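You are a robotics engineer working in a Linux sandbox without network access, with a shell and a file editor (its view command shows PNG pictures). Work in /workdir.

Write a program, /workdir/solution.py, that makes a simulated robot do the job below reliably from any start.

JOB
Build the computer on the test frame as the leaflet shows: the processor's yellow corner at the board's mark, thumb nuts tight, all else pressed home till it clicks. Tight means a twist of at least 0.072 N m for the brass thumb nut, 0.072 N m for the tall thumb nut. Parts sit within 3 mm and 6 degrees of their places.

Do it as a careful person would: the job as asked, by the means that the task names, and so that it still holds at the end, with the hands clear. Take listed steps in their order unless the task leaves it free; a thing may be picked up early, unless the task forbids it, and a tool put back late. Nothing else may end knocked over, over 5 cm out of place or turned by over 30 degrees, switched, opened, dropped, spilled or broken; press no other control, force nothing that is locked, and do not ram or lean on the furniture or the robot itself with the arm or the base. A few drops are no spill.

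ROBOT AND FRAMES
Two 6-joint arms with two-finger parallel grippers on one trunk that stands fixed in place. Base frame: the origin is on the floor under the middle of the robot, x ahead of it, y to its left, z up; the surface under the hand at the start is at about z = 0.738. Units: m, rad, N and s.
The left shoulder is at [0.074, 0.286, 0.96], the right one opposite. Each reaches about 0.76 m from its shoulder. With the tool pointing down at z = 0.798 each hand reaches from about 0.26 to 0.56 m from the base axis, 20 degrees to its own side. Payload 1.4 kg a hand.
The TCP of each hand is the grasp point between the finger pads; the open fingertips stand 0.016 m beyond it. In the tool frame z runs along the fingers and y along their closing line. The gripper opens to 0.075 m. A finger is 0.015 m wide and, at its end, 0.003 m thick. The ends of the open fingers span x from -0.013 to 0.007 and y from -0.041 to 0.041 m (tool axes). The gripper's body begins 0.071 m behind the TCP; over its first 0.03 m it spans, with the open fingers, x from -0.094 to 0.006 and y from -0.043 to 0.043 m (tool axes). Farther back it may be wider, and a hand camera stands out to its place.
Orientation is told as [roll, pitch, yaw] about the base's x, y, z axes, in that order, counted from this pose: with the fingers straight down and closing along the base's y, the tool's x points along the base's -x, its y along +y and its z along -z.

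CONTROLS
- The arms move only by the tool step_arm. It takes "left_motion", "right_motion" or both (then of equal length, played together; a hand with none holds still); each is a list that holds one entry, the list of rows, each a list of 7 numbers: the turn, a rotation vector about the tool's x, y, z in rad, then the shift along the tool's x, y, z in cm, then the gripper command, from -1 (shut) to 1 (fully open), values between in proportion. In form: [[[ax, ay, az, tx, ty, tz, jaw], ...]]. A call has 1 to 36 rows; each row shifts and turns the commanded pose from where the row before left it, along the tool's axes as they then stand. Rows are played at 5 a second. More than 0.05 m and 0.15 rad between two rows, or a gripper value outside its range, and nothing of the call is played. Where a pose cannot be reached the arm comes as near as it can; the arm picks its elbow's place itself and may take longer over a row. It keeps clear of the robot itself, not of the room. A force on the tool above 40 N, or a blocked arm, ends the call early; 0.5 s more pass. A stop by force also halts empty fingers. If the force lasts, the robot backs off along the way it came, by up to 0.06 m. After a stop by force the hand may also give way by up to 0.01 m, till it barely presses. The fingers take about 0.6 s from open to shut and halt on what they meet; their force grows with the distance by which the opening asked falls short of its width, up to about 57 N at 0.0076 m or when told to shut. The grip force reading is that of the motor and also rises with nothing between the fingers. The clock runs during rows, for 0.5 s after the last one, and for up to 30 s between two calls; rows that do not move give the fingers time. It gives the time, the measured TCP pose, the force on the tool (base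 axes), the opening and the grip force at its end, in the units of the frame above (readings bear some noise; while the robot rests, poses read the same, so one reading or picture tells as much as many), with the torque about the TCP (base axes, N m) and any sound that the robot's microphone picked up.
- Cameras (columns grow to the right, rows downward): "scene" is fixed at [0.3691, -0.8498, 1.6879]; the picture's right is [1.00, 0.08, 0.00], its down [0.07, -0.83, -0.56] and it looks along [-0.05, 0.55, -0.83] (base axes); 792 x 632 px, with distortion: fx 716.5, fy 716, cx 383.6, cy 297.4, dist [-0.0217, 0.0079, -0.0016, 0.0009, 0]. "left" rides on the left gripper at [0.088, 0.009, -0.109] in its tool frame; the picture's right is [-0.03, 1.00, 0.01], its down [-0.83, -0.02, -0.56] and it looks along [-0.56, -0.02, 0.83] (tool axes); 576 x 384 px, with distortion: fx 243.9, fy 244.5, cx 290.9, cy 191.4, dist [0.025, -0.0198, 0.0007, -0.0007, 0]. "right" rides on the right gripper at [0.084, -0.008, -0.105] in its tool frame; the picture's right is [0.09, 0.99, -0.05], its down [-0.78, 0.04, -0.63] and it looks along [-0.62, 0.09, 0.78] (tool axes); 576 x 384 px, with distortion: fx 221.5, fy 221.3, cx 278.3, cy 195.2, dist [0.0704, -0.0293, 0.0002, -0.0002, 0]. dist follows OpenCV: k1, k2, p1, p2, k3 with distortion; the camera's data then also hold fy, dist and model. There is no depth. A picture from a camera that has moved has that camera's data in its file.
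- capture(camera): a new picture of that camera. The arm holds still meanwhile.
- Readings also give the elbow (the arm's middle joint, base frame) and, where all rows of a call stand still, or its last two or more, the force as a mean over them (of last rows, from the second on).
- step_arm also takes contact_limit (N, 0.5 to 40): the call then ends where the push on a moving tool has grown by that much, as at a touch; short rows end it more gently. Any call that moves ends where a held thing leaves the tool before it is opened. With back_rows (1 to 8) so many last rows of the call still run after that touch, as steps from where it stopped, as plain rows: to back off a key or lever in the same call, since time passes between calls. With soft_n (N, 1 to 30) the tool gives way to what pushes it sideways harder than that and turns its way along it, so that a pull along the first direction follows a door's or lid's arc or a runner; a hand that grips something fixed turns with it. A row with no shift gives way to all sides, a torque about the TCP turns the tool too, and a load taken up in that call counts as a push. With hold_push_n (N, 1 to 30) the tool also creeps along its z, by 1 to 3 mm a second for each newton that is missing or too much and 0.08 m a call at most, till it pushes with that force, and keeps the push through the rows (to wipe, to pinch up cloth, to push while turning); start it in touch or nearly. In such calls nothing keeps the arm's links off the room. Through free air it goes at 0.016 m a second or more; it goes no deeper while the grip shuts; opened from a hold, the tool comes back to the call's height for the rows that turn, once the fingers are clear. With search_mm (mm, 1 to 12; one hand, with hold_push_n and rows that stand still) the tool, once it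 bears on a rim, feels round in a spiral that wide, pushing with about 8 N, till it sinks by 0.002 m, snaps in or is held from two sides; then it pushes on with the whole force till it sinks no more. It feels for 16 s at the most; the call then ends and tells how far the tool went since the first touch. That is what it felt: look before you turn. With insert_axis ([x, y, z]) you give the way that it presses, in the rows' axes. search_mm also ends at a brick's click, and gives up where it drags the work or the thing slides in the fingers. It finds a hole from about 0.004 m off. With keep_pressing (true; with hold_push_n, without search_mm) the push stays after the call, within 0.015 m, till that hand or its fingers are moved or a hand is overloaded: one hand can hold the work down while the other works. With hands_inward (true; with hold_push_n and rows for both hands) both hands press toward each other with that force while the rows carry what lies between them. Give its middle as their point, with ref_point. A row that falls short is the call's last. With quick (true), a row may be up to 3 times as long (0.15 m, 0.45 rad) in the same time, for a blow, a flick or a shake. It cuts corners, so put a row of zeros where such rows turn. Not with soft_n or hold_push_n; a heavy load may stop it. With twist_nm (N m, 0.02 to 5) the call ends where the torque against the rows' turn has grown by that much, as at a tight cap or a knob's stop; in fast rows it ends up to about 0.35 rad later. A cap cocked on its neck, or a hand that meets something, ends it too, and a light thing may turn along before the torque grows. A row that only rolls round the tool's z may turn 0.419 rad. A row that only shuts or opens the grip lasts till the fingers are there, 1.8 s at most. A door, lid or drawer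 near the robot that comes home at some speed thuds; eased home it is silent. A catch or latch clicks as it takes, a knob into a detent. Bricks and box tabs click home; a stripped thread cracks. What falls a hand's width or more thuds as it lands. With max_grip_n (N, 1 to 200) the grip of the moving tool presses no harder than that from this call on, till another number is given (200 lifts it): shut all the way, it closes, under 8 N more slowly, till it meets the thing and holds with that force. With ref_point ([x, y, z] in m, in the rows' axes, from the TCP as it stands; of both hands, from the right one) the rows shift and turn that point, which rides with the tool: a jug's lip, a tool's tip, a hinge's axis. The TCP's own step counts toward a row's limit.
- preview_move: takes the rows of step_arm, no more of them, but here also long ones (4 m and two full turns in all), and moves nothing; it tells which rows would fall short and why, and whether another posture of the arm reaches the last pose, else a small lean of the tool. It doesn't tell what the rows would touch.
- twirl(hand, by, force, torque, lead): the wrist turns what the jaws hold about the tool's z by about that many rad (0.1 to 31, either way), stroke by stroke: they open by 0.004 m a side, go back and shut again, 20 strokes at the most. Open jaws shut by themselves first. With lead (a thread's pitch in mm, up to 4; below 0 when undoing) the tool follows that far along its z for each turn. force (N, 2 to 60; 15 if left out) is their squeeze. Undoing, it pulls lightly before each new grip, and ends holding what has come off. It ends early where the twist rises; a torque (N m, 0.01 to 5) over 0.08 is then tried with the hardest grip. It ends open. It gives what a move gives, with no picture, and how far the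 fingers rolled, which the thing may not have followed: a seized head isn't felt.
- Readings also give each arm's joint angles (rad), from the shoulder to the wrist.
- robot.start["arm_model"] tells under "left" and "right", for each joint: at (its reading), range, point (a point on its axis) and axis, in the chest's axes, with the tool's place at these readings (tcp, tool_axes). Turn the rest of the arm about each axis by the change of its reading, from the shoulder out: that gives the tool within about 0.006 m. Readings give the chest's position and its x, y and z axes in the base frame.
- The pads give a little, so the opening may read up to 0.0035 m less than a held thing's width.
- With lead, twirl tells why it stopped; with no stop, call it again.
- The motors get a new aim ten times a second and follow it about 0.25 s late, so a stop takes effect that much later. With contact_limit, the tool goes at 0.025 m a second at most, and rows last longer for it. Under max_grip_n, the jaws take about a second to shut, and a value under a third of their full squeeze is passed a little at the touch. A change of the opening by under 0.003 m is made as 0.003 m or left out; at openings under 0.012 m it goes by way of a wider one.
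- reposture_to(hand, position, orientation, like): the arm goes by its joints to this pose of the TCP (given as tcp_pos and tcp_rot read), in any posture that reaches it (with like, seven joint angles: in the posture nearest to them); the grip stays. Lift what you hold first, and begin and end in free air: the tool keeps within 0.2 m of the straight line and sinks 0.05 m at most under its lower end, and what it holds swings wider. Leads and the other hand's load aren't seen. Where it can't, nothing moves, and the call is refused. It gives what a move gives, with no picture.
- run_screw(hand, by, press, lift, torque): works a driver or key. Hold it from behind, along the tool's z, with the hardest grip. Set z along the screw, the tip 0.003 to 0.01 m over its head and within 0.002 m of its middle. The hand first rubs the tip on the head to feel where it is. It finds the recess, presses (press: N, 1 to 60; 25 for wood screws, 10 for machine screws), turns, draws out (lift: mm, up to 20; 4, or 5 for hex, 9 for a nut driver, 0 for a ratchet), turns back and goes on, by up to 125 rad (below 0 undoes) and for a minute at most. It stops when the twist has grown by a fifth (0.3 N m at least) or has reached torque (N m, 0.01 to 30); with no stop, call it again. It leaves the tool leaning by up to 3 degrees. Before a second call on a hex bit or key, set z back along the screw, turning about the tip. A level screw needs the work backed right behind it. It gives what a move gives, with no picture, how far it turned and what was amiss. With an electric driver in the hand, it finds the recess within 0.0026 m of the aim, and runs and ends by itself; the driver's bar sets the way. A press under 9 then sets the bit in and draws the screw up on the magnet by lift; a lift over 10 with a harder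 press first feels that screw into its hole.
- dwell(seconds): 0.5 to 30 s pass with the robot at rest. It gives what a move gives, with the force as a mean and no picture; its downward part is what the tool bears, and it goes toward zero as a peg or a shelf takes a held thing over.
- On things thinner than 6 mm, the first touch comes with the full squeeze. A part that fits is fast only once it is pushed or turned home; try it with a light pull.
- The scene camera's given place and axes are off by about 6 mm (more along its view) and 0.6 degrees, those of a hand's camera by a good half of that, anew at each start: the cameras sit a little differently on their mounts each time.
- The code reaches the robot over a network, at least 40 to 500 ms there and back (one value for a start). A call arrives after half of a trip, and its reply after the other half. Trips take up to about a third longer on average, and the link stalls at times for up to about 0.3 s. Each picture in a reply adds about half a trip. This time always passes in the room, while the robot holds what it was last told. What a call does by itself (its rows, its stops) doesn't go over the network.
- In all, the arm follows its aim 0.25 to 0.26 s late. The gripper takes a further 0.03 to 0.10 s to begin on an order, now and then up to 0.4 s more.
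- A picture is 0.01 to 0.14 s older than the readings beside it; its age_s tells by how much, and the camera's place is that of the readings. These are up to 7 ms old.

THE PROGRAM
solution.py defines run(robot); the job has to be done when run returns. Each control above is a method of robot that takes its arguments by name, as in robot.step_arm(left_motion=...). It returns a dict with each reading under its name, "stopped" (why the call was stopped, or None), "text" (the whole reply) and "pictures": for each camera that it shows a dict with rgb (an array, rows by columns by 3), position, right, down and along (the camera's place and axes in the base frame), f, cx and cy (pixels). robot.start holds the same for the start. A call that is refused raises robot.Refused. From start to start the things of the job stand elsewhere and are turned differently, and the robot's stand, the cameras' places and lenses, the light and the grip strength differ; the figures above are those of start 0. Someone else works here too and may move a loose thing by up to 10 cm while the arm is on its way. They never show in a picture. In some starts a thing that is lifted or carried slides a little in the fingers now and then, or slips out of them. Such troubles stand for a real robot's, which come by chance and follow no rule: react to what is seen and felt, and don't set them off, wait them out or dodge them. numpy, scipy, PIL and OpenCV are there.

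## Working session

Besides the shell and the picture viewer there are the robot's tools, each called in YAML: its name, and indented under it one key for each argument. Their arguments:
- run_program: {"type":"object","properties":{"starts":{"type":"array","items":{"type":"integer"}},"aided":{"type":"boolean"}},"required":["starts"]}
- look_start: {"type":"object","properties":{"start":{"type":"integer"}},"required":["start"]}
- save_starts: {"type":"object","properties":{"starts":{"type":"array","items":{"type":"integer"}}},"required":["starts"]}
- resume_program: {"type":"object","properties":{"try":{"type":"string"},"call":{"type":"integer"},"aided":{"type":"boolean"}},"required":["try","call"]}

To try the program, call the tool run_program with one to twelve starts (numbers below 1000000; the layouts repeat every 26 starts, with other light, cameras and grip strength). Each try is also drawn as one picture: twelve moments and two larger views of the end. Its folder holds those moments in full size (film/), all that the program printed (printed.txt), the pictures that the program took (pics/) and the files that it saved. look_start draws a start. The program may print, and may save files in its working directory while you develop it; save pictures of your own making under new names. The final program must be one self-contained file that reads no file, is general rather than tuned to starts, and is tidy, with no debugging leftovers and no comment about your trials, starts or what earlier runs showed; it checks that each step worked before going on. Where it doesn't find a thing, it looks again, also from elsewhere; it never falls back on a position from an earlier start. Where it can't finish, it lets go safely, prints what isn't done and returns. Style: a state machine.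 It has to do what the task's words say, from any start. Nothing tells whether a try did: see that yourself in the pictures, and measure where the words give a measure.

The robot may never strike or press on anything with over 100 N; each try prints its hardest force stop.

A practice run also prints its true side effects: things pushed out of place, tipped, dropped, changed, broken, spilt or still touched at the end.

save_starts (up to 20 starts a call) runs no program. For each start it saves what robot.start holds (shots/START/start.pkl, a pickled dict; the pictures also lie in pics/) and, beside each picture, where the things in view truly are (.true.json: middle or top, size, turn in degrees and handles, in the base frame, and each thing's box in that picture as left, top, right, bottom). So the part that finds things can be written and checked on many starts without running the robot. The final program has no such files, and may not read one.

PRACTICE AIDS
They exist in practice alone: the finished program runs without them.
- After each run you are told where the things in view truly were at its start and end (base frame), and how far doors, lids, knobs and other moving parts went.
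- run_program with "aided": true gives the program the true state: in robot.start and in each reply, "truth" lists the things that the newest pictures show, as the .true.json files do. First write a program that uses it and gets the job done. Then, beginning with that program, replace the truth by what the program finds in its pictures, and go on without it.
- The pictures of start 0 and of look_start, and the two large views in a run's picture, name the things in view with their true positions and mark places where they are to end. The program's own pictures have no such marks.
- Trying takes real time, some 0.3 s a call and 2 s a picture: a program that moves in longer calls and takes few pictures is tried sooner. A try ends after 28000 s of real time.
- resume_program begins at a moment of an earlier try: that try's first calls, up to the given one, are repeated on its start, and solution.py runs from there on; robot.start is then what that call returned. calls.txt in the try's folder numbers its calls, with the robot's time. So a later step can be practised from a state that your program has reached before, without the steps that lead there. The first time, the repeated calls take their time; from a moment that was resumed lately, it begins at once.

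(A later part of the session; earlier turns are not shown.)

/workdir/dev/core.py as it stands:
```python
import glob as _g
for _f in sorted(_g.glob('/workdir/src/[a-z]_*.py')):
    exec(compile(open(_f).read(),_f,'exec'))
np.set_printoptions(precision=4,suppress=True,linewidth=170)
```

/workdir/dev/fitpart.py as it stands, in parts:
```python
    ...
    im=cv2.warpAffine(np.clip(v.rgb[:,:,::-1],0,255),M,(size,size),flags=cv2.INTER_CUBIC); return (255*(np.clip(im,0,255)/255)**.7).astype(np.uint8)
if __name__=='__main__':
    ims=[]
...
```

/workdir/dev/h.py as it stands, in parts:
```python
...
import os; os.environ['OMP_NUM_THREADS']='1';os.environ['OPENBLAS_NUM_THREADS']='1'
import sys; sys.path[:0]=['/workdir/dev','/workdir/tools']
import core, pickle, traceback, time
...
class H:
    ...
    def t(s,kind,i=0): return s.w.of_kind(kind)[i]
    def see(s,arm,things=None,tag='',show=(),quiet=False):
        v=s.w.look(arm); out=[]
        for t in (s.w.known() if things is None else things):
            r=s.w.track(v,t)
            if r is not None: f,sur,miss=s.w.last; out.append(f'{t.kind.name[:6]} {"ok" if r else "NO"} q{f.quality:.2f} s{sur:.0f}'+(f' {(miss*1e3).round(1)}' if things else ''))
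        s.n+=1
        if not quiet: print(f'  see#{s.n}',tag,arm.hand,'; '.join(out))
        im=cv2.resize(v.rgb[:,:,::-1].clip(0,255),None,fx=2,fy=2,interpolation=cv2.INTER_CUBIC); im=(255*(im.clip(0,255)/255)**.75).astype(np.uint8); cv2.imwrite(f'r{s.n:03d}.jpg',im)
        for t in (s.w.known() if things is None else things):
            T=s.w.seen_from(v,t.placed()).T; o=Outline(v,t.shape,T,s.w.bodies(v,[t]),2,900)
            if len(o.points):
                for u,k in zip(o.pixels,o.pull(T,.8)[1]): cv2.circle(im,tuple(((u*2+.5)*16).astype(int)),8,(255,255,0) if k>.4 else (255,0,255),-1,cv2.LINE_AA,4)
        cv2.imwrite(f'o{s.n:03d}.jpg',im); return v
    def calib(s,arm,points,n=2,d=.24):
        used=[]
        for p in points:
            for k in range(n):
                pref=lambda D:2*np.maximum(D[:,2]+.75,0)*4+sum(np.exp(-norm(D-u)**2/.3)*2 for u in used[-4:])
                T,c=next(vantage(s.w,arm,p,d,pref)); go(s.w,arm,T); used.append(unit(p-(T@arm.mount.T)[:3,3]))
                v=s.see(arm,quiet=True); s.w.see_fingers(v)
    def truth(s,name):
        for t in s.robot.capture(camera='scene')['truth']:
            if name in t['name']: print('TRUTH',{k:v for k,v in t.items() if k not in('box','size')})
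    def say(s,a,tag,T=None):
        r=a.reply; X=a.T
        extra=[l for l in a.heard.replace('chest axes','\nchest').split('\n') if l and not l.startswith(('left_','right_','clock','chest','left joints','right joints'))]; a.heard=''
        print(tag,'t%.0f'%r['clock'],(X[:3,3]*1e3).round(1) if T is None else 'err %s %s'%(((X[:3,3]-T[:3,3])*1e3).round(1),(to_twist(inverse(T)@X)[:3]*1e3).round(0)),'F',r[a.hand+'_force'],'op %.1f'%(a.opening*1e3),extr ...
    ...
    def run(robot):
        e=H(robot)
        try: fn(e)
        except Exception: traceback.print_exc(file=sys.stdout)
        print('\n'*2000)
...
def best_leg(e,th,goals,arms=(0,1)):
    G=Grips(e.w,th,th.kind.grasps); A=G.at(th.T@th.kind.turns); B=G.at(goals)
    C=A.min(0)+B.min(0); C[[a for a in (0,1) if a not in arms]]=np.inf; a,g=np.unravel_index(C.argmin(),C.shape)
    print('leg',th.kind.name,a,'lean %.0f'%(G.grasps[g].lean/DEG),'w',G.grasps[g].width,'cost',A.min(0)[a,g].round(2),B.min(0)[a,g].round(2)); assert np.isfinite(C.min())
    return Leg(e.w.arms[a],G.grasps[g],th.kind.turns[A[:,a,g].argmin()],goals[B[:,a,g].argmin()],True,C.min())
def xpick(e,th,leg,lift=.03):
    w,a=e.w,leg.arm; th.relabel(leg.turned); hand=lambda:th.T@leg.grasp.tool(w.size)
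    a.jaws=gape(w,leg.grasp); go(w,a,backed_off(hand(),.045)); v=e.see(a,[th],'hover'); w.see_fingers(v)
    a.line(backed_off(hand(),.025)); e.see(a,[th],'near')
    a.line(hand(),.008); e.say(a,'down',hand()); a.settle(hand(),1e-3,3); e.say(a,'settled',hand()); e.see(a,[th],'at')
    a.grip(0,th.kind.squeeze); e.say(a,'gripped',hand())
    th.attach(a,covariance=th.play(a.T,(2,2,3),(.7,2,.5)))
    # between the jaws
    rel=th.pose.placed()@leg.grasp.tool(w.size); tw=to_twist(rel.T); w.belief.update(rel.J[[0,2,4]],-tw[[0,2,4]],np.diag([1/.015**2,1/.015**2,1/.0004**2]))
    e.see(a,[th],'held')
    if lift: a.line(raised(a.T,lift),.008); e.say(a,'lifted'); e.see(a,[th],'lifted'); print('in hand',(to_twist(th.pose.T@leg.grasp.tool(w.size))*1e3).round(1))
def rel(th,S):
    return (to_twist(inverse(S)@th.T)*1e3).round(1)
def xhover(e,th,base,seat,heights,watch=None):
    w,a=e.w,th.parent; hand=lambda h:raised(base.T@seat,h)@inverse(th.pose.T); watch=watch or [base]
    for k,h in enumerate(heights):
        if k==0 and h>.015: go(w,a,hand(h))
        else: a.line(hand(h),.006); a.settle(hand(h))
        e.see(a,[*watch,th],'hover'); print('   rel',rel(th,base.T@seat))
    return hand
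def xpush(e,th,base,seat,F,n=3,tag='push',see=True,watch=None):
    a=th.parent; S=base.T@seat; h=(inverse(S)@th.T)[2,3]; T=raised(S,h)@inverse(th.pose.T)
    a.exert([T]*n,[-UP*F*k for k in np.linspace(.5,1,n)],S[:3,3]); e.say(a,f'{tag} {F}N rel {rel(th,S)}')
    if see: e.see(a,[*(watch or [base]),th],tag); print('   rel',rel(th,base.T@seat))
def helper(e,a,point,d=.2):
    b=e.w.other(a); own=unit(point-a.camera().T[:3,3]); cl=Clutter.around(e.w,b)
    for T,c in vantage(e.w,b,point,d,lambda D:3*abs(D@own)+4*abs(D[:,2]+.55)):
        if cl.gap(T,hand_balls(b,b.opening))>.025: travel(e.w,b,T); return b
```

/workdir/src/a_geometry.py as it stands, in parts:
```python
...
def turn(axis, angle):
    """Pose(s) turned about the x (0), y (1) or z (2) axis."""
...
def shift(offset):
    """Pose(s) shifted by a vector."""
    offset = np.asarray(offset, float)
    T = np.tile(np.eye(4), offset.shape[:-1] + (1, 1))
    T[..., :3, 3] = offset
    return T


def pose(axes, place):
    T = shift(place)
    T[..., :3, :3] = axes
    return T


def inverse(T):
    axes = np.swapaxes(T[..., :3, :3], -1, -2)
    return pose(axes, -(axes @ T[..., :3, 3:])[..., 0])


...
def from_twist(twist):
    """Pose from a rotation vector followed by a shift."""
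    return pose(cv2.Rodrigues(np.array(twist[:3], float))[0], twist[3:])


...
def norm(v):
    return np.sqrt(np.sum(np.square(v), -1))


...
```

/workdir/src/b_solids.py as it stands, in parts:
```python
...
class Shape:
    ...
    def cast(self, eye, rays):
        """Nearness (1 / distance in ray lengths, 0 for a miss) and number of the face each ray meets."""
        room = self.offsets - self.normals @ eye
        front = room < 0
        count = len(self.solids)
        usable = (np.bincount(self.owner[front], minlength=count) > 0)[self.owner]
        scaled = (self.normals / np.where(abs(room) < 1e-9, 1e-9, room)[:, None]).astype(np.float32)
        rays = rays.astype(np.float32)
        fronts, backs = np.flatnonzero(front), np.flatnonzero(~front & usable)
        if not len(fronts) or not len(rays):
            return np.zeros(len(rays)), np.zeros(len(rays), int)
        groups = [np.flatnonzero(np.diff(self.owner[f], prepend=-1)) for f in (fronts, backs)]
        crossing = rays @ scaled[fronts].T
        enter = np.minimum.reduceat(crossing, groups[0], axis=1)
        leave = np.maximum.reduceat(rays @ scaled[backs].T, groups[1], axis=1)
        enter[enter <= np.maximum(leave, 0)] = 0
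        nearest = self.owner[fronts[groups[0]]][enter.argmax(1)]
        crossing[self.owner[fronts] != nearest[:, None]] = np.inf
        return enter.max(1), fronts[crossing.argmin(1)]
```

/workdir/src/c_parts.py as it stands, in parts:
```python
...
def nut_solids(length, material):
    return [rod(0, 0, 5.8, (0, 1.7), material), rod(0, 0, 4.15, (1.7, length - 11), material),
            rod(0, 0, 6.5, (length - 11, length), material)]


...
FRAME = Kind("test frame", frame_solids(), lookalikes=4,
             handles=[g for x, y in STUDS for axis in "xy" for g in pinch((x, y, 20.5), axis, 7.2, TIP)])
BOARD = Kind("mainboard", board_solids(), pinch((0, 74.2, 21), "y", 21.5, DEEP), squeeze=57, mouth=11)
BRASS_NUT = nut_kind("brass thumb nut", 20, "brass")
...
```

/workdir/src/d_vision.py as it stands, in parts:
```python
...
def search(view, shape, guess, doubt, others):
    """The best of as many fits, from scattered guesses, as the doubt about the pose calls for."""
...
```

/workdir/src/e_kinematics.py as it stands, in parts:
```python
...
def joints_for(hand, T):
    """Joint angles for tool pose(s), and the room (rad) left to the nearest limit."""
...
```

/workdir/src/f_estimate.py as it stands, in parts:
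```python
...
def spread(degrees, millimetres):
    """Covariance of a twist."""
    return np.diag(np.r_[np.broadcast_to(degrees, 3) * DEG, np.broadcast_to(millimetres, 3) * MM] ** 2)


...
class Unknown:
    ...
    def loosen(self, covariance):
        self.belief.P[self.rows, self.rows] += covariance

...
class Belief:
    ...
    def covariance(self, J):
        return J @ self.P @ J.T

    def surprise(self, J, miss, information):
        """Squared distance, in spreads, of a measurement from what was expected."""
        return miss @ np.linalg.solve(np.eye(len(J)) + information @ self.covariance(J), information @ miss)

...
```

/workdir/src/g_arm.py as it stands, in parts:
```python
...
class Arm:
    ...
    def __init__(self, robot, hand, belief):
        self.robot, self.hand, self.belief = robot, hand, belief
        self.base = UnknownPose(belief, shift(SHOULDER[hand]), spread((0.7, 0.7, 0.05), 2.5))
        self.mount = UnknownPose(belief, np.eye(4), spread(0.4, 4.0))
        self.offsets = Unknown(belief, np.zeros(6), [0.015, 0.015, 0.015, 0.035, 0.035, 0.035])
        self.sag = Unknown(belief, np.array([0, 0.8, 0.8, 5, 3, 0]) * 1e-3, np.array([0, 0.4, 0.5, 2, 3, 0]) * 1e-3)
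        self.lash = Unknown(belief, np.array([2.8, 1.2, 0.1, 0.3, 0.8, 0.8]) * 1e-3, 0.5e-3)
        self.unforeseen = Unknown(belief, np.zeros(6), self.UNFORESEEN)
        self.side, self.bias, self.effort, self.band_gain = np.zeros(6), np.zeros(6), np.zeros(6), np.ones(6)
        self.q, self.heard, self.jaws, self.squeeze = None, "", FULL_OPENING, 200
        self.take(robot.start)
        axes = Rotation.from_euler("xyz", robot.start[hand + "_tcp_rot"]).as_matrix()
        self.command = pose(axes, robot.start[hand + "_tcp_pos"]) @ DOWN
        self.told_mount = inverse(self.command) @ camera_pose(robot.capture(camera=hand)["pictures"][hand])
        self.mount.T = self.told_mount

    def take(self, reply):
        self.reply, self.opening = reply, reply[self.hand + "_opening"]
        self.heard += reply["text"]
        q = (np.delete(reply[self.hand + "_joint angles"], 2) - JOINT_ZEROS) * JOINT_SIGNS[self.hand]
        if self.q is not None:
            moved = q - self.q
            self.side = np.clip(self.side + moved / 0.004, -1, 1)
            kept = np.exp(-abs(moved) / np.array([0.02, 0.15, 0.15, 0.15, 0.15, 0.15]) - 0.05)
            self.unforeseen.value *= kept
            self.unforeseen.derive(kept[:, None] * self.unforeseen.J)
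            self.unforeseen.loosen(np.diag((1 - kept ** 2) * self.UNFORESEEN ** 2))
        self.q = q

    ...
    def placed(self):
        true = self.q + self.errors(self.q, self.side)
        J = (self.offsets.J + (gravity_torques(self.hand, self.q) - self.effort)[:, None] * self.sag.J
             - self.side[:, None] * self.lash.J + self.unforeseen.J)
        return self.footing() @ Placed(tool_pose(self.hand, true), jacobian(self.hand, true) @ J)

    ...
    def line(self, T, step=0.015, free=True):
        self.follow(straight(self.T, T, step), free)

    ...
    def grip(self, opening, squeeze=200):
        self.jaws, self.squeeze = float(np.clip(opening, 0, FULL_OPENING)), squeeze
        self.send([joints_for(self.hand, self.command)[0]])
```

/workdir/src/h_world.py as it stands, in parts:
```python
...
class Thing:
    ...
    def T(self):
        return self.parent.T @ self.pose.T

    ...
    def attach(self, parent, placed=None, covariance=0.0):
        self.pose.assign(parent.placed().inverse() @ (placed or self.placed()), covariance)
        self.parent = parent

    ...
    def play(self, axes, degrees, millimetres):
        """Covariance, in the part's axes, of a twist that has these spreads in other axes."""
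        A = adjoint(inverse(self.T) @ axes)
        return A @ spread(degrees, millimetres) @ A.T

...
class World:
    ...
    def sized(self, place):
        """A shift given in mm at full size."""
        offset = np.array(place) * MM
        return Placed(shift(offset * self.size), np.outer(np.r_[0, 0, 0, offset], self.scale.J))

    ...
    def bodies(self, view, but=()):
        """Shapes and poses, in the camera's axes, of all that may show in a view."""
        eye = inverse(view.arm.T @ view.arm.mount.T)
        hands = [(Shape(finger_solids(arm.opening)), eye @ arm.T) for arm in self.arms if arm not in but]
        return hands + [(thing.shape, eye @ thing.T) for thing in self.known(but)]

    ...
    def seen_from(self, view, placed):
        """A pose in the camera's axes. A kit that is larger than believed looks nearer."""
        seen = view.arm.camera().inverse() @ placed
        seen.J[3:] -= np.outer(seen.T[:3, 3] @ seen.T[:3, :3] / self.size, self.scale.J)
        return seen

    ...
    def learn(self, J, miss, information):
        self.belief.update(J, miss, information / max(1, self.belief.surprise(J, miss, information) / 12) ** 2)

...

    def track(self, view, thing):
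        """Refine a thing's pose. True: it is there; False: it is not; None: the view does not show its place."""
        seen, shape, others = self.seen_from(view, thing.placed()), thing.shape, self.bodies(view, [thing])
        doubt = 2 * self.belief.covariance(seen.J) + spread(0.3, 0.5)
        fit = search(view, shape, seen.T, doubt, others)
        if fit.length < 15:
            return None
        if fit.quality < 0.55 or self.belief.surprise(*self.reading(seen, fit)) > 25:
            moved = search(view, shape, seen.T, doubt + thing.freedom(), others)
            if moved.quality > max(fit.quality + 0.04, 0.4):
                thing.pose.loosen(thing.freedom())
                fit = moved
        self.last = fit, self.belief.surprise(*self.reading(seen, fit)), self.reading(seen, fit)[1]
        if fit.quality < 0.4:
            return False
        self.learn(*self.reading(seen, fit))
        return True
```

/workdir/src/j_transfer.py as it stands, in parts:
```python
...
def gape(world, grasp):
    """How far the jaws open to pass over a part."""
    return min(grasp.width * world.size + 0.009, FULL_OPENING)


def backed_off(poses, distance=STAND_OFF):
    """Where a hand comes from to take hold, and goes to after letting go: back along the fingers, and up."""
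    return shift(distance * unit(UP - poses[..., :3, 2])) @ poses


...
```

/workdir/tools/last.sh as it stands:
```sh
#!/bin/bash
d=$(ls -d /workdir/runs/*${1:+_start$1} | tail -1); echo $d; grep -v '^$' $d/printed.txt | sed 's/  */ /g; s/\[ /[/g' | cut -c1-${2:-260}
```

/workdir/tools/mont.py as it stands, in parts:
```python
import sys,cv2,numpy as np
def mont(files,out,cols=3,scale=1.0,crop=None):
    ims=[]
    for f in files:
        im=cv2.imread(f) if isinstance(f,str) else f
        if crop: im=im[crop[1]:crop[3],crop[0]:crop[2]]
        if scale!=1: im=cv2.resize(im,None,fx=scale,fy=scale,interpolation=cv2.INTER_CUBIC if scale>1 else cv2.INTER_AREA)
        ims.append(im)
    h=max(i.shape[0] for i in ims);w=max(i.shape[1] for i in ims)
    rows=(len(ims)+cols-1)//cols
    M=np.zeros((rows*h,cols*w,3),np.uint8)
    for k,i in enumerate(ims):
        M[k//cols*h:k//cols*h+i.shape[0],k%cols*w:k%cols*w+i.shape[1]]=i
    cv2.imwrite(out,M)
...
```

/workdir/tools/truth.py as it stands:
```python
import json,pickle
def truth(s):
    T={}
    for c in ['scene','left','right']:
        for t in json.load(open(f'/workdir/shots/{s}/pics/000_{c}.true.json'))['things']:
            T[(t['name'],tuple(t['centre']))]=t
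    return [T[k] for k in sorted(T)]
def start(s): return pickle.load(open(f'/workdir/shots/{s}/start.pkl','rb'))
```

```bash
cd /workdir && sed -i 's/count = len(self.solids)/count = self.owner[-1] + 1/' src/b_solids.py && cat > dev/mock.py <<'E'
"""kinematic stand-in for the robot: catches Python errors before a real try"""
import sys; sys.path[:0]=['/workdir/dev','/workdir/tools','/workdir']
from h import *
from truth import truth,start
class Mock:
    class Refused(Exception): pass
    def __init__(s,n):
        s.start=dict(start(n)); s.start['truth']=truth(n); s.r=dict(s.start); s.r['text']=''; s.r['stopped']=None; s.calls=0
        s.T={h:pose(Rotation.from_euler('xyz',s.r[h+'_tcp_rot']).as_matrix(),s.r[h+'_tcp_pos'])@DOWN for h in SHOULDER}; s.width=lambda h:.012
    def reply(s,h):
        s.calls+=1; q,room=joints_for(h,s.T[h]); s.r[h+'_joint angles']=np.insert(q*JOINT_SIGNS[h]+JOINT_ZEROS,2,0); return dict(s.r)
    def step_arm(s,**k):
        h='left' if 'left_motion' in k else 'right'
        for r in k[h+'_motion'][0]:
            assert norm(np.array(r[:3]))<.42 and norm(np.array(r[3:6]))<5; s.T[h]=s.T[h]@from_twist(np.r_[r[:3],np.array(r[3:6])/100]); s.r['clock']+=.2
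        s.r['clock']+=.8; s.r[h+'_opening']=(r[6]+1)/2*.075 or s.width(h); return s.reply(h)
    def reposture_to(s,hand,position,orientation,like): s.T[hand]=pose(Rotation.from_euler('xyz',orientation).as_matrix(),position)@DOWN; return s.reply(hand)
    def twirl(s,hand,**k): return s.reply(hand)
    def capture(s,camera): return dict(pictures=s.start['pictures'],truth=[])
if __name__=='__main__':
    os.makedirs('/tmp/mock',exist_ok=True); os.chdir('/tmp/mock')
    World.learn=lambda *a:None
    real=World.track; n=[0]
    def track(s,v,t,*a,**k):
        n[0]+=1
        if n[0]<30: real(s,v,t,*a,**k)
    World.track=track
    import solution; solution.run(Mock(int(sys.argv[1])))
E
python dev/mock.py 0 | grep -v '^$' | tail -12
```

```text
   rel [-5.  -8.9 -1.2  1.9 -1.2 -0.3]
down t106 err [-0.7  2.1 -4.5] [-10.   5.   3.] F [-0.6, 0.5, 0.4] op 12.0 
  see#29  left 
  see#30  right 
   rel [-9.6 -4.9  2.5  1.4 -2.2 -5.8]
push 5N rel [ -3.8 -65.2   4.4  15.7  -3.4 -27.8] t107 [ 403.5 -130.6  759.2] F [-0.6, 0.5, 0.4] op 12.0 
  see#31 push left 
   rel [ -3.8 -65.2   4.4  15.7  -3.4 -27.8]
released t109 [ 394.3 -129.1  797.2] F [-0.6, 0.5, 0.4] op 29.4 
  see#32  left 
  see#33  right 
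   rel [ -3.8 -65.2   4.4  15.7  -3.4 -27.8]
```

run_program:
  starts: [0]
  aided: true

```text
start 0: the program ran to its end; ended at 119 s after 81 calls; force stops 0; side effects: none; picture: runs/015_start0/film.png
truly, at the start (base frame, m): test frame middle [0.433, -0.068, 0.756], turned 169.0 degrees; mainboard middle [0.434, 0.176, 0.753], turned -168.0 degrees; processor middle [0.358, -0.302, 0.751], turned -99.0 degrees; heat sink middle [0.452, -0.297, 0.755], turned -5.0 degrees; brass thumb nut middle [0.326, 0.064, 0.744], turned 63.0 degrees; brass thumb nut middle [0.294, -0.306, 0.744], turned 75.0 degrees; brass thumb nut middle [0.389, 0.335, 0.744], turned -174.0 degrees; brass thumb nut middle [0.474, 0.305, 0.744], turned 100.0 degrees; storage module middle [0.282, -0.41, 0.745], turned -71.0 degrees; tall thumb nut middle [0.32, 0.138, 0.744], turned -120.0 degrees; tall thumb nut middle [0.282, -0.499, 0.744], turned -125.0 degrees; cooling fan middle [0.382, -0.452, 0.745], turned -2.0 degrees; fan guard middle [0.316, -0.597, 0.743], turned -63.0 degrees; memory module middle [0.593, -0.36, 0.757], turned 90.0 degrees; memory module middle [0.624, -0.36, 0.757], turned 90.0 degrees; network card middle [0.466, -0.438, 0.743], turned -18.0 degrees
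truly, at the end (base frame, m): test frame middle [0.433, -0.068, 0.756], turned 169.0 degrees; mainboard middle [0.432, -0.068, 0.778], turned 169.0 degrees; processor middle [0.358, -0.302, 0.751], turned -99.0 degrees; heat sink middle [0.452, -0.297, 0.755], turned -5.0 degrees; brass thumb nut middle [0.326, 0.064, 0.744], turned 63.0 degrees; brass thumb nut middle [0.294, -0.306, 0.744], turned 75.0 degrees; brass thumb nut middle [0.474, 0.305, 0.744], turned 100.0 degrees; storage module middle [0.282, -0.41, 0.745], turned -71.0 degrees; tall thumb nut middle [0.32, 0.138, 0.744], turned -120.0 degrees; tall thumb nut middle [0.282, -0.499, 0.744], turned -125.0 degrees; cooling fan middle [0.382, -0.452, 0.745], turned -2.0 degrees; fan guard middle [0.316, -0.597, 0.743], turned -63.0 degrees; memory module middle [0.593, -0.36, 0.757], turned 90.0 degrees; memory module middle [0.624, -0.36, 0.757], turned 90.0 degrees; network card middle [0.466, -0.438, 0.743], turned -18.0 degrees; yellow boot stick middle [0.558, -0.389, 0.763], turned 76.0 degrees
ilt': 0, 'foot_top_z': [0.763, 0.793]}
released t118 [ 415.3 -135.9  830.7] F [0.2, -0.8, -2.6] op 29.6 
  see#32  left test f NO q0.28 s12 [-5.4  0.8  7.1  0.1  0.7 -0.4]; mainbo ok q0.62 s4 [-2.4 -8.5  0.5  1.2 -0.2 -2.1]
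  see#33  right test f ok q0.68 s3 [ 2.9  2.7 -3.9  0.  -0.9 -0.8]; mainbo ok q0.61 s2 [ 0.5  4.2 -5.8 -0.2  0.6  0.6]
   rel [ 1.6 -1.3  0.1 -0.   0.5  0.9]
TRUTH {'name': 'mainboard', 'centre': [0.432, -0.068, 0.778], 'yaw': 169.0, 'tilt': 0, 'foot_top_z': [0.763, 0.793]}
```

```bash
cd /workdir && tools/last.sh
```

```text
/workdir/runs/015_start0
 see#13 left test f ok q0.76 s2; mainbo ok q0.68 s2; heat s ok q0.61 s4; coolin NO q0.00 s0; fan gu NO q0.00 s0; networ NO q0.40 s34; memory ok q0.58 s2; memory ok q0.79 s1; storag NO q0.00 s0; proces NO q0.06 s0; brass ok q0.51 s4; brass NO q0.02 s8; tall t N
leg mainboard 0 lean 30 w 0.021500000000000002 cost 0.28 0.28
 see#14 hover left mainbo ok q0.62 s12 [-4.6 0.7 1.4 1.2 -1.2 1. ]
 see#15 near left mainbo ok q0.55 s6 [-2.3 -0.1 1.8 0.6 -0.3 -0.3]
down t72 err [-2.6 -0.3 -0.2] [1. 5. 5.] F [-4.1, 1.4, 2.4] op 29.2 
settled t73 err [0.4 0.6 -0.7] [-3. 1. 0.] F [-2.6, 2.5, 1.2] op 29.2 
 see#16 at left mainbo ok q0.64 s7 [-1.1 2.5 1.2 -0.3 -0.3 0.5]
gripped t74 err [0.4 0.5 -1.3] [-4. 1. -0.] F [-2.8, 0.8, 1.8] op 20.4 
 see#17 held left mainbo ok q0.66 s0 [1.7 0.4 -0.2 -0.1 0.1 -0.2]
lifted t77 [438.6 109.8 801.7] F [0.3, -0.2, -4.7] op 20.4 
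 see#18 lifted left mainbo ok q0.63 s0 [0. 0.3 -0.1 -0.1 -0. 0. ]
in hand [2.3 -2. -0.4 -0.3 -0. -1.2]
 see#19 hover left test f NO q0.28 s13 [5. 3.8 5.1 -0.2 0.1 1.4]; mainbo ok q0.63 s1 [0. 0.1 -0.1 0.1 0. 0. ]
 rel [-5.4 -27.1 -3.4 6. -1.8 20.6]
 see#20 hover left test f NO q0.26 s18 [-6.8 2.5 -0.6 -0.4 0.1 2.4]; mainbo ok q0.64 s0 [0.3 -0.2 -0.4 0. 0. 0. ]
 rel [3.1 -2.1 -1.1 0.2 0.6 16.1]
 see#21 hover left test f NO q0.26 s7 [-3.3 6.2 2.3 -0.4 -0.2 2.1]; mainbo ok q0.62 s0 [0.2 0.4 -0.4 -0. -0. 0. ]
 rel [-0.5 -0.6 1.8 0.3 -0.1 13.5]
 see#22 helper right test f ok q0.69 s6 [-0.5 6.5 -0.9 -0.4 -2. -0.2]; mainbo ok q0.62 s3 [2.1 -2.3 -1.5 0.2 0.9 -1. ]
 rel [-1. -2.8 1.1 0.6 0.1 12.5]
TRUTH {'name': 'mainboard', 'centre': [0.432, -0.068, 0.789], 'yaw': 169.0, 'tilt': 0, 'foot_top_z': [0.774, 0.805]}
TRUTH {'name': 'test frame', 'centre': [0.433, -0.068, 0.756], 'yaw': 169.0, 'tilt': 0, 'foot_top_z': [0.738, 0.773]}
 see#23 hover left test f NO q0.27 s2 [1.2 4.7 0. -0.6 0.1 0.4]; mainbo ok q0.61 s1 [0.4 0.6 -0.7 0. 0. 0. ]
 rel [-1. -2.7 1.6 0.4 -0.1 12.6]
 see#24 helper right test f ok q0.68 s3 [-1.4 1.7 -0.7 0.2 -1.1 -0.3]; mainbo ok q0.62 s2 [1.7 -2.4 -1.8 0.1 1.3 0.2]
 rel [-0.4 -3.3 0.9 0.5 0.3 12.5]
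down t106 err [-0.7 0.6 -2.7] [-0. 2. -1.] F [4.3, -6.6, -2.2] op 20.4 
 see#25 left test f NO q0.28 s5 [-0.1 -6.6 -3.3 0.5 -0.1 -0.8]; mainbo ok q0.62 s0 [0.1 0.2 -0.2 0. 0. 0. ]
 see#26 right test f ok q0.67 s2 [-1.6 4.5 -2.3 -0. -0.3 -0.1]; mainbo ok q0.60 s10 [4.1 0.4 -2.2 -0.8 1.5 1.3]
 rel [1.7 -1.2 1.5 0.4 -0.3 6.8]
down t108 err [0.5 -0.6 0.6] [2. -3. -3.] F [-0.4, 0.2, -1.5] op 20.4 
 see#27 left test f NO q0.27 s11 [-8.8 5.6 1.5 0. 0.2 0.8]; mainbo ok q0.61 s0 [0. 0.3 -0.3 -0. -0. 0. ]
 see#28 right test f ok q0.67 s2 [3.1 1.8 -0.7 0.1 -0.8 -0.6]; mainbo ok q0.59 s3 [2.3 -0.5 -4.3 -0.5 1.3 0.9]
 rel [3.6 3.3 1.5 -0.9 0.7 4.8]
down t111 err [1.3 -0.2 3.1] [2. -6. -2.] F [-2.0, 1.8, 0.2] op 20.4 
 see#29 left test f NO q0.29 s23 [-8.3 15.5 7.6 -0.9 0.1 1.7]; mainbo ok q0.60 s4 [-0.7 -0.6 0.4 -0. -0. 0. ]
 see#30 right test f ok q0.67 s2 [2. 1.7 -1.8 0.1 -0.8 -0.6]; mainbo ok q0.58 s5 [0.3 0.8 -5.1 0.6 0.7 0.4]
 rel [2.1 5.6 -0.8 -0.9 0.5 1.1]
push 5N rel [5.8 3.2 0. -0.3 1. 1.5] t113 [417.3 -137.1 784.9] F [-4.7, 7.4, 0.2] op 20.4 
 see#31 push left test f NO q0.31 s36 [-3.7 16.5 8.2 -0.9 1.3 2.2]; mainbo ok q0.60 s10 [-0.6 -0.8 -0.5 -0. -0. 0.1]
 rel [5.7 3.2 -0. -0.3 1. 1.5]
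TRUTH {'name': 'mainboard', 'centre': [0.432, -0.068, 0.778], 'yaw': 169.0, 'tilt': 0, 'foot_top_z': [0.763, 0.793]}
released t118 [415.3 -135.9 830.7] F [0.2, -0.8, -2.6] op 29.6 
 see#32 left test f NO q0.28 s12 [-5.4 0.8 7.1 0.1 0.7 -0.4]; mainbo ok q0.62 s4 [-2.4 -8.5 0.5 1.2 -0.2 -2.1]
 see#33 right test f ok q0.68 s3 [2.9 2.7 -3.9 0. -0.9 -0.8]; mainbo ok q0.61 s2 [0.5 4.2 -5.8 -0.2 0.6 0.6]
 rel [1.6 -1.3 0.1 -0. 0.5 0.9]
TRUTH {'name': 'mainboard', 'centre': [0.432, -0.068, 0.778], 'yaw': 169.0, 'tilt': 0, 'foot_top_z': [0.763, 0.793]}
```

```bash
cd /workdir && cat > tools/o.sh <<'E'
#!/bin/bash
# o.sh start cols scale names...
d=$(ls -d /workdir/runs/*_start$1 | tail -1); c=$2; s=$3; shift 3
python - "$d" $c $s "$@" <<'P'
import sys; sys.path.insert(0,'/workdir/tools')
from mont import *
import os
d,c,s,*N=sys.argv[1:]
mont([f'{d}/{n[0]}{int(n[1:]):03d}.jpg' for n in N],'/workdir/v/a.png',int(c),float(s),eval(os.environ.get('CROP','None')))
P
E
chmod +x tools/o.sh; CROP="(100,0,1050,560)" tools/o.sh 0 2 .75 o13 o21 o22 o32
```

```text
(no output)
```

View /workdir/v/a.png

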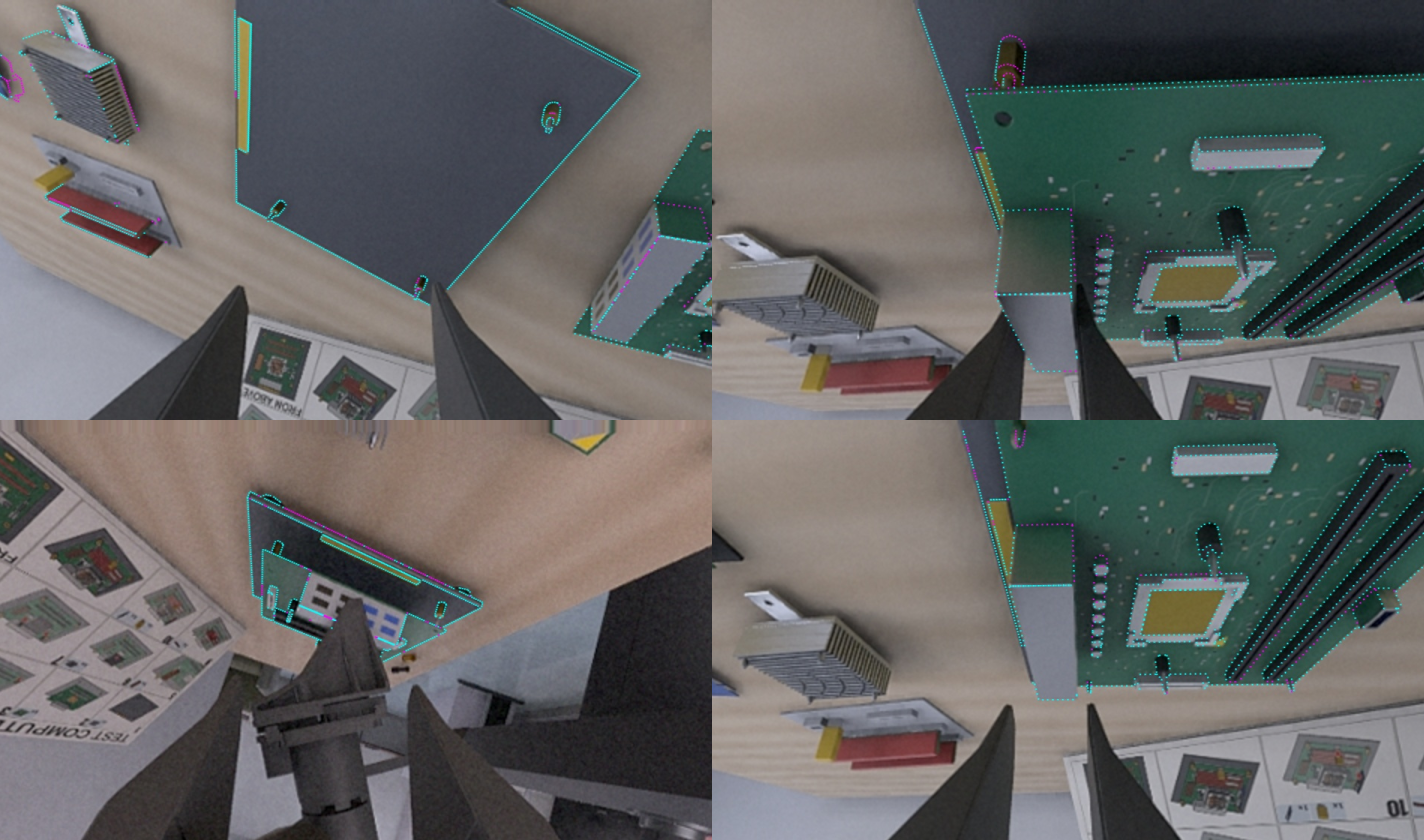

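```bash
cd /workdir && cat >> dev/h.py <<'E'
def save(e,name='world.pkl'):
    for a in e.w.arms: a.robot=None; a.reply={k:v for k,v in a.reply.items() if k!='pictures'}
    e.w.last=None; pickle.dump(e.w,open(name,'wb'))
    for a in e.w.arms: a.robot=e.robot
def wrap(fn,src=None):
    def run(robot):
        if src:
            e=H.__new__(H); e.robot=robot; e.n=0; e.w=pickle.load(open(f'/workdir/runs/{src}','rb')); e.L,e.R=e.w.arms
            K={k.name:k for k in vars(core).values() if isinstance(k,Kind)}
            for t in e.w.things: t.kind=K[t.kind.name]
            for a in e.w.arms:
                a.robot=robot
                if hasattr(robot,'T'): robot.T[a.hand]=a.command
        else: e=H(robot)
        try: fn(e)
        except Exception: traceback.print_exc(file=sys.stdout)
        save(e); print('\n'*2500)
    return run
def resume(src): return lambda fn: wrap(fn,src)
def xboard(e):
    w=e.w; F,B=e.t(FRAME),e.t(BOARD)
    e.calib(e.R,[F.middle,e.t(FAN).middle,e.t(SINK).middle],2)
    e.calib(e.L,[B.middle,F.middle],3)
    seat=w.sized((0,0,25.2)).T
    leg=best_leg(e,B,(F.T@seat)[None]); xpick(e,B,leg,.05); a=leg.arm
    hand=xhover(e,B,F,seat,[.03,.016,.014])
    a.line(hand(-.002),.002,free=False); xpush(e,B,F,seat,5)
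    a.grip(gape(w,leg.grasp)); B.attach(F,F.placed()@seat,spread(.2,.5)); a.line(backed_off(a.T)); e.see(a,[F,B]); e.truth('mainboard')
E
cat > solution.py <<'E'
import sys; sys.path[:0]=['/workdir/dev','/workdir/tools']
from h import *
@wrap
def run(e):
    w=e.w; F,B=e.t(FRAME),e.t(BOARD); xboard(e); print('=====')
    N=e.t(BRASS_NUT,0); seats=np.array([w.sized((*s,1.6)).T@y for s in STUDS for y in N.kind.turns])
    leg=best_leg(e,N,B.T@seats); a=leg.arm; seat=inverse(B.T)@leg.goal; print(seat[:3,3]); xpick(e,N,leg)
    hand=xhover(e,N,B,seat,[.03,.016,.013])
    b=helper(e,a,N.middle,.16); e.see(b,[B,N],'helper'); print('   rel',rel(N,B.T@seat))
    hand=xhover(e,N,B,seat,[.012]); e.see(b,[B,N],'helper'); print('   rel',rel(N,B.T@seat))
    a.line(hand(.004),.002,free=False); e.say(a,'down',hand(0)); e.see(a,[B,N]); e.see(b,[B,N]); print('   rel',rel(N,B.T@seat))
    xpush(e,N,B,seat,4); e.see(b,[B,N]); print('   rel',rel(N,B.T@seat)); e.truth('brass')
    xpush(e,N,B,seat,0,see=False)
    a.grip(gape(w,leg.grasp)); N.attach(B,covariance=spread(3,1)); a.line(backed_off(a.T)); e.say(a,'released'); e.see(a,[B,N]); e.see(b,[B,N]); print('   rel',rel(N,B.T@seat)); e.truth('brass')
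E
python dev/mock.py 0 | grep -v '^$' | tail -3
```

```text
  see#38  right 
  see#39  left 
   rel [ -3.5  -4.7  -0.9   0.7  -0.2 -13.5]
```

run_program:
  starts: [0]
  aided: true

```text
start 0: the program ran to its end; ended at 136 s after 84 calls; force stops 0; side effects: tc nut0 is still touched; picture: runs/016_start0/film.png
truly, at the start (base frame, m): test frame middle [0.433, -0.068, 0.756], turned 169.0 degrees; mainboard middle [0.434, 0.176, 0.753], turned -168.0 degrees; processor middle [0.358, -0.302, 0.751], turned -99.0 degrees; heat sink middle [0.452, -0.297, 0.755], turned -5.0 degrees; brass thumb nut middle [0.326, 0.064, 0.744], turned 63.0 degrees; brass thumb nut middle [0.294, -0.306, 0.744], turned 75.0 degrees; brass thumb nut middle [0.389, 0.335, 0.744], turned -174.0 degrees; brass thumb nut middle [0.474, 0.305, 0.744], turned 100.0 degrees; storage module middle [0.282, -0.41, 0.745], turned -71.0 degrees; tall thumb nut middle [0.32, 0.138, 0.744], turned -120.0 degrees; tall thumb nut middle [0.282, -0.499, 0.744], turned -125.0 degrees; cooling fan middle [0.382, -0.452, 0.745], turned -2.0 degrees; fan guard middle [0.316, -0.597, 0.743], turned -63.0 degrees; memory module middle [0.593, -0.36, 0.757], turned 90.0 degrees; memory module middle [0.624, -0.36, 0.757], turned 90.0 degrees; network card middle [0.466, -0.438, 0.743], turned -18.0 degrees
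truly, at the end (base frame, m): test frame middle [0.433, -0.068, 0.756], turned 169.0 degrees; mainboard middle [0.432, -0.069, 0.778], turned 169.0 degrees; processor middle [0.358, -0.302, 0.751], turned -99.0 degrees; heat sink middle [0.452, -0.297, 0.755], turned -5.0 degrees; brass thumb nut middle [0.346, -0.126, 0.785], turned 124.0 degrees; brass thumb nut middle [0.294, -0.306, 0.744], turned 75.0 degrees; brass thumb nut middle [0.389, 0.335, 0.744], turned -174.0 degrees; brass thumb nut middle [0.474, 0.305, 0.744], turned 100.0 degrees; storage module middle [0.282, -0.41, 0.745], turned -71.0 degrees; tall thumb nut middle [0.32, 0.138, 0.744], turned -120.0 degrees; tall thumb nut middle [0.282, -0.499, 0.744], turned -125.0 degrees; cooling fan middle [0.382, -0.452, 0.745], turned -2.0 degrees; fan guard middle [0.316, -0.597, 0.743], turned -63.0 degrees; memory module middle [0.593, -0.36, 0.757], turned 90.0 degrees; memory module middle [0.624, -0.36, 0.757], turned 90.0 degrees; network card middle [0.466, -0.438, 0.743], turned -18.0 degrees
```

```bash
cd /workdir && tools/last.sh | grep -B1 -A100 ===== | grep -v "'tilt': 90"
```

```text
TRUTH {'name': 'mainboard', 'centre': [0.432, -0.069, 0.778], 'yaw': 169.0, 'tilt': 0, 'foot_top_z': [0.763, 0.793]}
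=====
leg brass thumb nut 1 lean -50 w 0.0128 cost 1.87 0.96
[0.0737 0.0737 0.0015]
 see#23 hover right brass ok q0.79 s1 [13.1 -3.4 13.5 0.3 0.9 -0.8]
 see#24 near right brass ok q0.77 s2 [13.6 -5.7 -23.8 1. -0. 0.5]
down t119 err [0. -0.2 -0.3] [2. 2. 3.] F [-1.1, -2.2, 1.9] op 21.2 
settled t119 err [0. -0.2 -0.3] [2. 2. 3.] F [-1.1, -2.2, 1.9] op 21.2 
 see#25 at right brass ok q0.72 s5 [3.1 -26.1 0.8 -0.3 -0.7 0.1]
gripped t120 err [0.1 2.8 2. ] [0. -9. -1.] F [-1.3, -1.7, 2.0] op 11.2 
 see#26 held right brass ok q0.77 s26 [-44.8 271.6 -31.3 -4.2 -0.7 0.1]
lifted t122 [320.5 57. 785.1] F [-1.1, -3.5, -2.4] op 11.2 
 see#27 lifted right brass ok q0.78 s17 [-20.4 216.2 26.2 -3.8 -0.4 -1.8]
in hand [-5. 104.2 -4.9 2.8 0.1 -0.8]
 see#28 hover right mainbo ok q0.73 s7 [4. -7.2 -4.1 0.8 1.7 -0.5]; brass ok q0.73 s7 [20.4 129.3 0.3 -2.2 0.4 -0.7]
 rel [-5. 35.5 -0.7 -0.5 0.5 28.7]
 see#29 hover right mainbo ok q0.71 s26 [-1.2 1.8 -1.1 -0.9 -0.8 1.8]; brass ok q0.74 s6 [12.2 110. 5.7 -1.8 0.1 -1.6]
 rel [7.1 23.4 1.6 0. 1.4 14.9]
 see#30 hover right mainbo ok q0.71 s9 [6.1 -2.2 1.5 0.5 0.5 -0.7]; brass ok q0.73 s4 [16.2 79.4 -1.7 -1.3 0.2 -1.6]
 rel [-3.8 17.7 -1.2 -0.3 -0.4 13.1]
Traceback (most recent call last):
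 File "/workdir/dev/h.py", line 105, in run
 try: fn(e)
 ~~^^^
 File "solution.py", line 9, in run
 b=helper(e,a,N.middle,.16); e.see(b,[B,N],'helper'); print(' rel',rel(N,B.T@seat))
 ~~~~~^^^^^^^^^^^^^^^^^^
 File "/workdir/dev/h.py", line 25, in see
 v=s.w.look(arm); out=[]
 File "/workdir/src/h_world.py", line 90, in look
 view = View(arm.capture())
 ^^^^^^^^^^^
AttributeError: 'NoneType' object has no attribute 'capture'
```

```bash
cd /workdir && CROP="(430,250,690,470)" tools/o.sh 0 4 1.45 o24 o25 o26 o30 r24 r25 r26 r30; tail -2 runs/016_start0/calls.txt | cut -c1-150
```

```text
83 135.8 s step_arm
84 135.9 s capture
```

View /workdir/v/a.png

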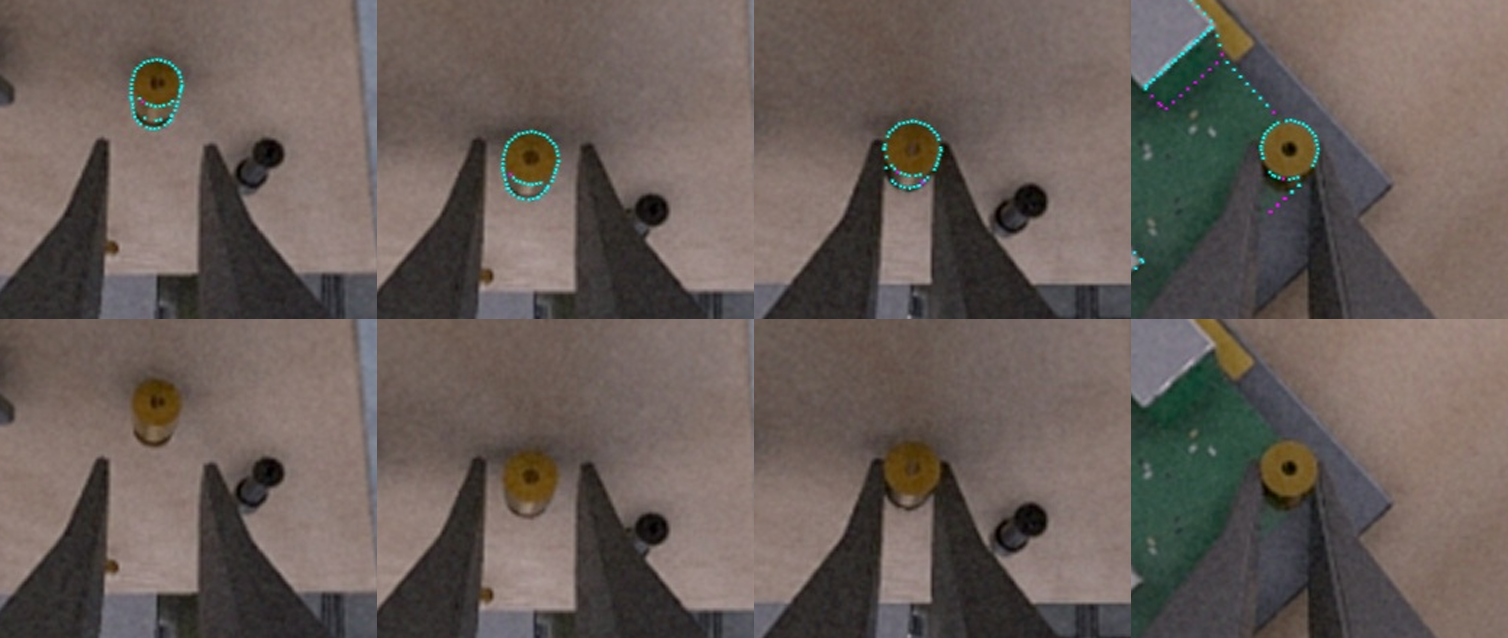

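```bash
cd /workdir && python - <<'E'
s=open('src/h_world.py').read()
i=s.index('    def track(')
s=s[:i]+'''    def track(self, view, thing):
        """Refine a thing's pose. True: it is there; False: it is not; None: the view does not show its place."""
        freedom = thing.freedom()
        if isinstance(thing.parent, Arm):
            thing.pose.loosen(0.01 * freedom)
        seen, shape, others = self.seen_from(view, thing.placed()), thing.shape, self.bodies(view, [thing])
        doubt = 2 * self.belief.covariance(seen.J) + spread(0.3, 0.5)
        fit = search(view, shape, seen.T, doubt, others)
        if fit.length < 15:
            return None
        if fit.quality < 0.55 or self.belief.surprise(*self.reading(seen, fit)) > 12:
            moved = search(view, shape, fit.pose, doubt + freedom, others)
            fit = moved if moved.quality > fit.quality + 0.01 else fit
        reading = self.reading(seen, fit)
        self.last = fit, self.belief.surprise(*reading), reading[1]
        if fit.quality < 0.4:
            return False
        for share in (0.03, 0.2, 1, 4):
            if fit.quality > 0.5 and self.belief.surprise(*reading) > 14:
                thing.pose.loosen(share * freedom)
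        self.learn(*reading)
        return True
'''
s=s.replace("information / max(1, self.belief.surprise(J, miss, information) / 12) ** 2","information / max(1, self.belief.surprise(J, miss, information) / 14) ** 2")
open('src/h_world.py','w').write(s)
s=open('src/c_parts.py').read()
s=s.replace("rod(0, 0, 6.5, (length - 11, length), material)]","rod(0, 0, 6.5, (length - 11, length), material), rod(0, 0, 1.7, (-0.02, length + 0.02), \"shade\", 8)]")
open('src/c_parts.py','w').write(s)
s=open('dev/h.py').read()
s=s.replace("th.play(a.T,(2,2,3),(.7,2,.5))","th.play(a.T@shift((0,0,.01)),(2,8,3),(1,2,1))")
s=s.replace("    def see(s,arm,things=None,tag='',show=(),quiet=False):\n","    def see(s,arm,things=None,tag='',show=(),quiet=False):\n        if arm is None: return\n")
open('dev/h.py','w').write(s)
E
cat > solution.py <<'E'
import sys; sys.path[:0]=['/workdir/dev','/workdir/tools']
from h import *
@resume('016_start0/world.pkl')
def run(e):
    w=e.w; F,B=e.t(FRAME),e.t(BOARD); N=e.t(BRASS_NUT,0); a=N.parent
    X=inverse(B.T)@N.T; seat=w.sized((78,78,1.6)).T@turn(2,np.arctan2(X[1,0],X[0,0]))
    N.pose.loosen(N.play(a.T@shift((0,0,.01)),(1,10,1),(1,.3,1))); e.see(a,[B,N]); print('   rel',rel(N,B.T@seat),N.middle); e.truth('brass')
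    hand=xhover(e,N,B,seat,[.014,.012]); print(N.middle); e.truth('brass')
    a.line(hand(.004),.002,free=False); e.say(a,'down',hand(0)); e.see(a,[B,N]); print('   rel',rel(N,B.T@seat)); e.truth('brass')
    xpush(e,N,B,seat,4); e.truth('brass')
    xpush(e,N,B,seat,0,see=False)
    a.grip(.021); N.attach(B,covariance=spread(3,1)); e.truth('brass'); a.line(backed_off(a.T)); e.say(a,'released'); e.see(a,[B,N]); print('   rel',rel(N,B.T@seat)); e.truth('brass')
E
python dev/mock.py 0 | grep -v '^$' | tail -1
```

```text
   rel [ -4.8  -3.9  -2.9   0.2  -2.1 -11.7]
```

resume_program:
  try: "016_start0"
  call: 84
  aided: true

```text
start 0: the program crashed; ended at 136 s after 0 calls; force stops 0; side effects: tc nut0 is still touched; picture: runs/017_start0/film.png
truly, at the start (base frame, m): test frame middle [0.433, -0.068, 0.756], turned 169.0 degrees; mainboard middle [0.434, 0.176, 0.753], turned -168.0 degrees; processor middle [0.358, -0.302, 0.751], turned -99.0 degrees; heat sink middle [0.452, -0.297, 0.755], turned -5.0 degrees; brass thumb nut middle [0.326, 0.064, 0.744], turned 63.0 degrees; brass thumb nut middle [0.294, -0.306, 0.744], turned 75.0 degrees; brass thumb nut middle [0.389, 0.335, 0.744], turned -174.0 degrees; brass thumb nut middle [0.474, 0.305, 0.744], turned 100.0 degrees; storage module middle [0.282, -0.41, 0.745], turned -71.0 degrees; tall thumb nut middle [0.32, 0.138, 0.744], turned -120.0 degrees; tall thumb nut middle [0.282, -0.499, 0.744], turned -125.0 degrees; cooling fan middle [0.382, -0.452, 0.745], turned -2.0 degrees; fan guard middle [0.316, -0.597, 0.743], turned -63.0 degrees; memory module middle [0.593, -0.36, 0.757], turned 90.0 degrees; memory module middle [0.624, -0.36, 0.757], turned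 90.0 degrees; network card middle [0.466, -0.438, 0.743], turned -18.0 degrees
truly, at the end (base frame, m): test frame middle [0.433, -0.068, 0.756], turned 169.0 degrees; mainboard middle [0.432, -0.069, 0.778], turned 169.0 degrees; processor middle [0.358, -0.302, 0.751], turned -99.0 degrees; heat sink middle [0.452, -0.297, 0.755], turned -5.0 degrees; brass thumb nut middle [0.346, -0.126, 0.785], turned 124.0 degrees; brass thumb nut middle [0.294, -0.306, 0.744], turned 75.0 degrees; brass thumb nut middle [0.389, 0.335, 0.744], turned -174.0 degrees; brass thumb nut middle [0.474, 0.305, 0.744], turned 100.0 degrees; storage module middle [0.282, -0.41, 0.745], turned -71.0 degrees; tall thumb nut middle [0.32, 0.138, 0.744], turned -120.0 degrees; tall thumb nut middle [0.282, -0.499, 0.744], turned -125.0 degrees; cooling fan middle [0.382, -0.452, 0.745], turned -2.0 degrees; fan guard middle [0.316, -0.597, 0.743], turned -63.0 degrees; memory module middle [0.593, -0.36, 0.757], turned 90.0 degrees; memory module middle [0.624, -0.36, 0.757], turned 90.0 degrees; network card middle [0.466, -0.438, 0.743], turned -18.0 degrees
Traceback (most recent call last):
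  File "/workdir/dev/h.py", line 104, in run
    if hasattr(robot,'T'): robot.T[a.hand]=a.command
                           ~~~~~~~^^^^^^^^
TypeError: 'function' object does not support item assignment
```

```bash
cd /workdir && tools/last.sh | grep -v "'tilt': 90"; tail -1 $(ls -d runs/* | tail -1)/calls.txt
```

```text
/workdir/runs/017_start0
Traceback (most recent call last):
 File "/workdir/dev/h.py", line 104, in run
 if hasattr(robot,'T'): robot.T[a.hand]=a.command
 ~~~~~~~^^^^^^^^
TypeError: 'function' object does not support item assignment
84 135.9 s capture
```

```bash
cd /workdir && sed -i "s/if hasattr(robot,'T'):/if type(robot).__name__=='Mock':/" dev/h.py
```

```text
(no output)
```

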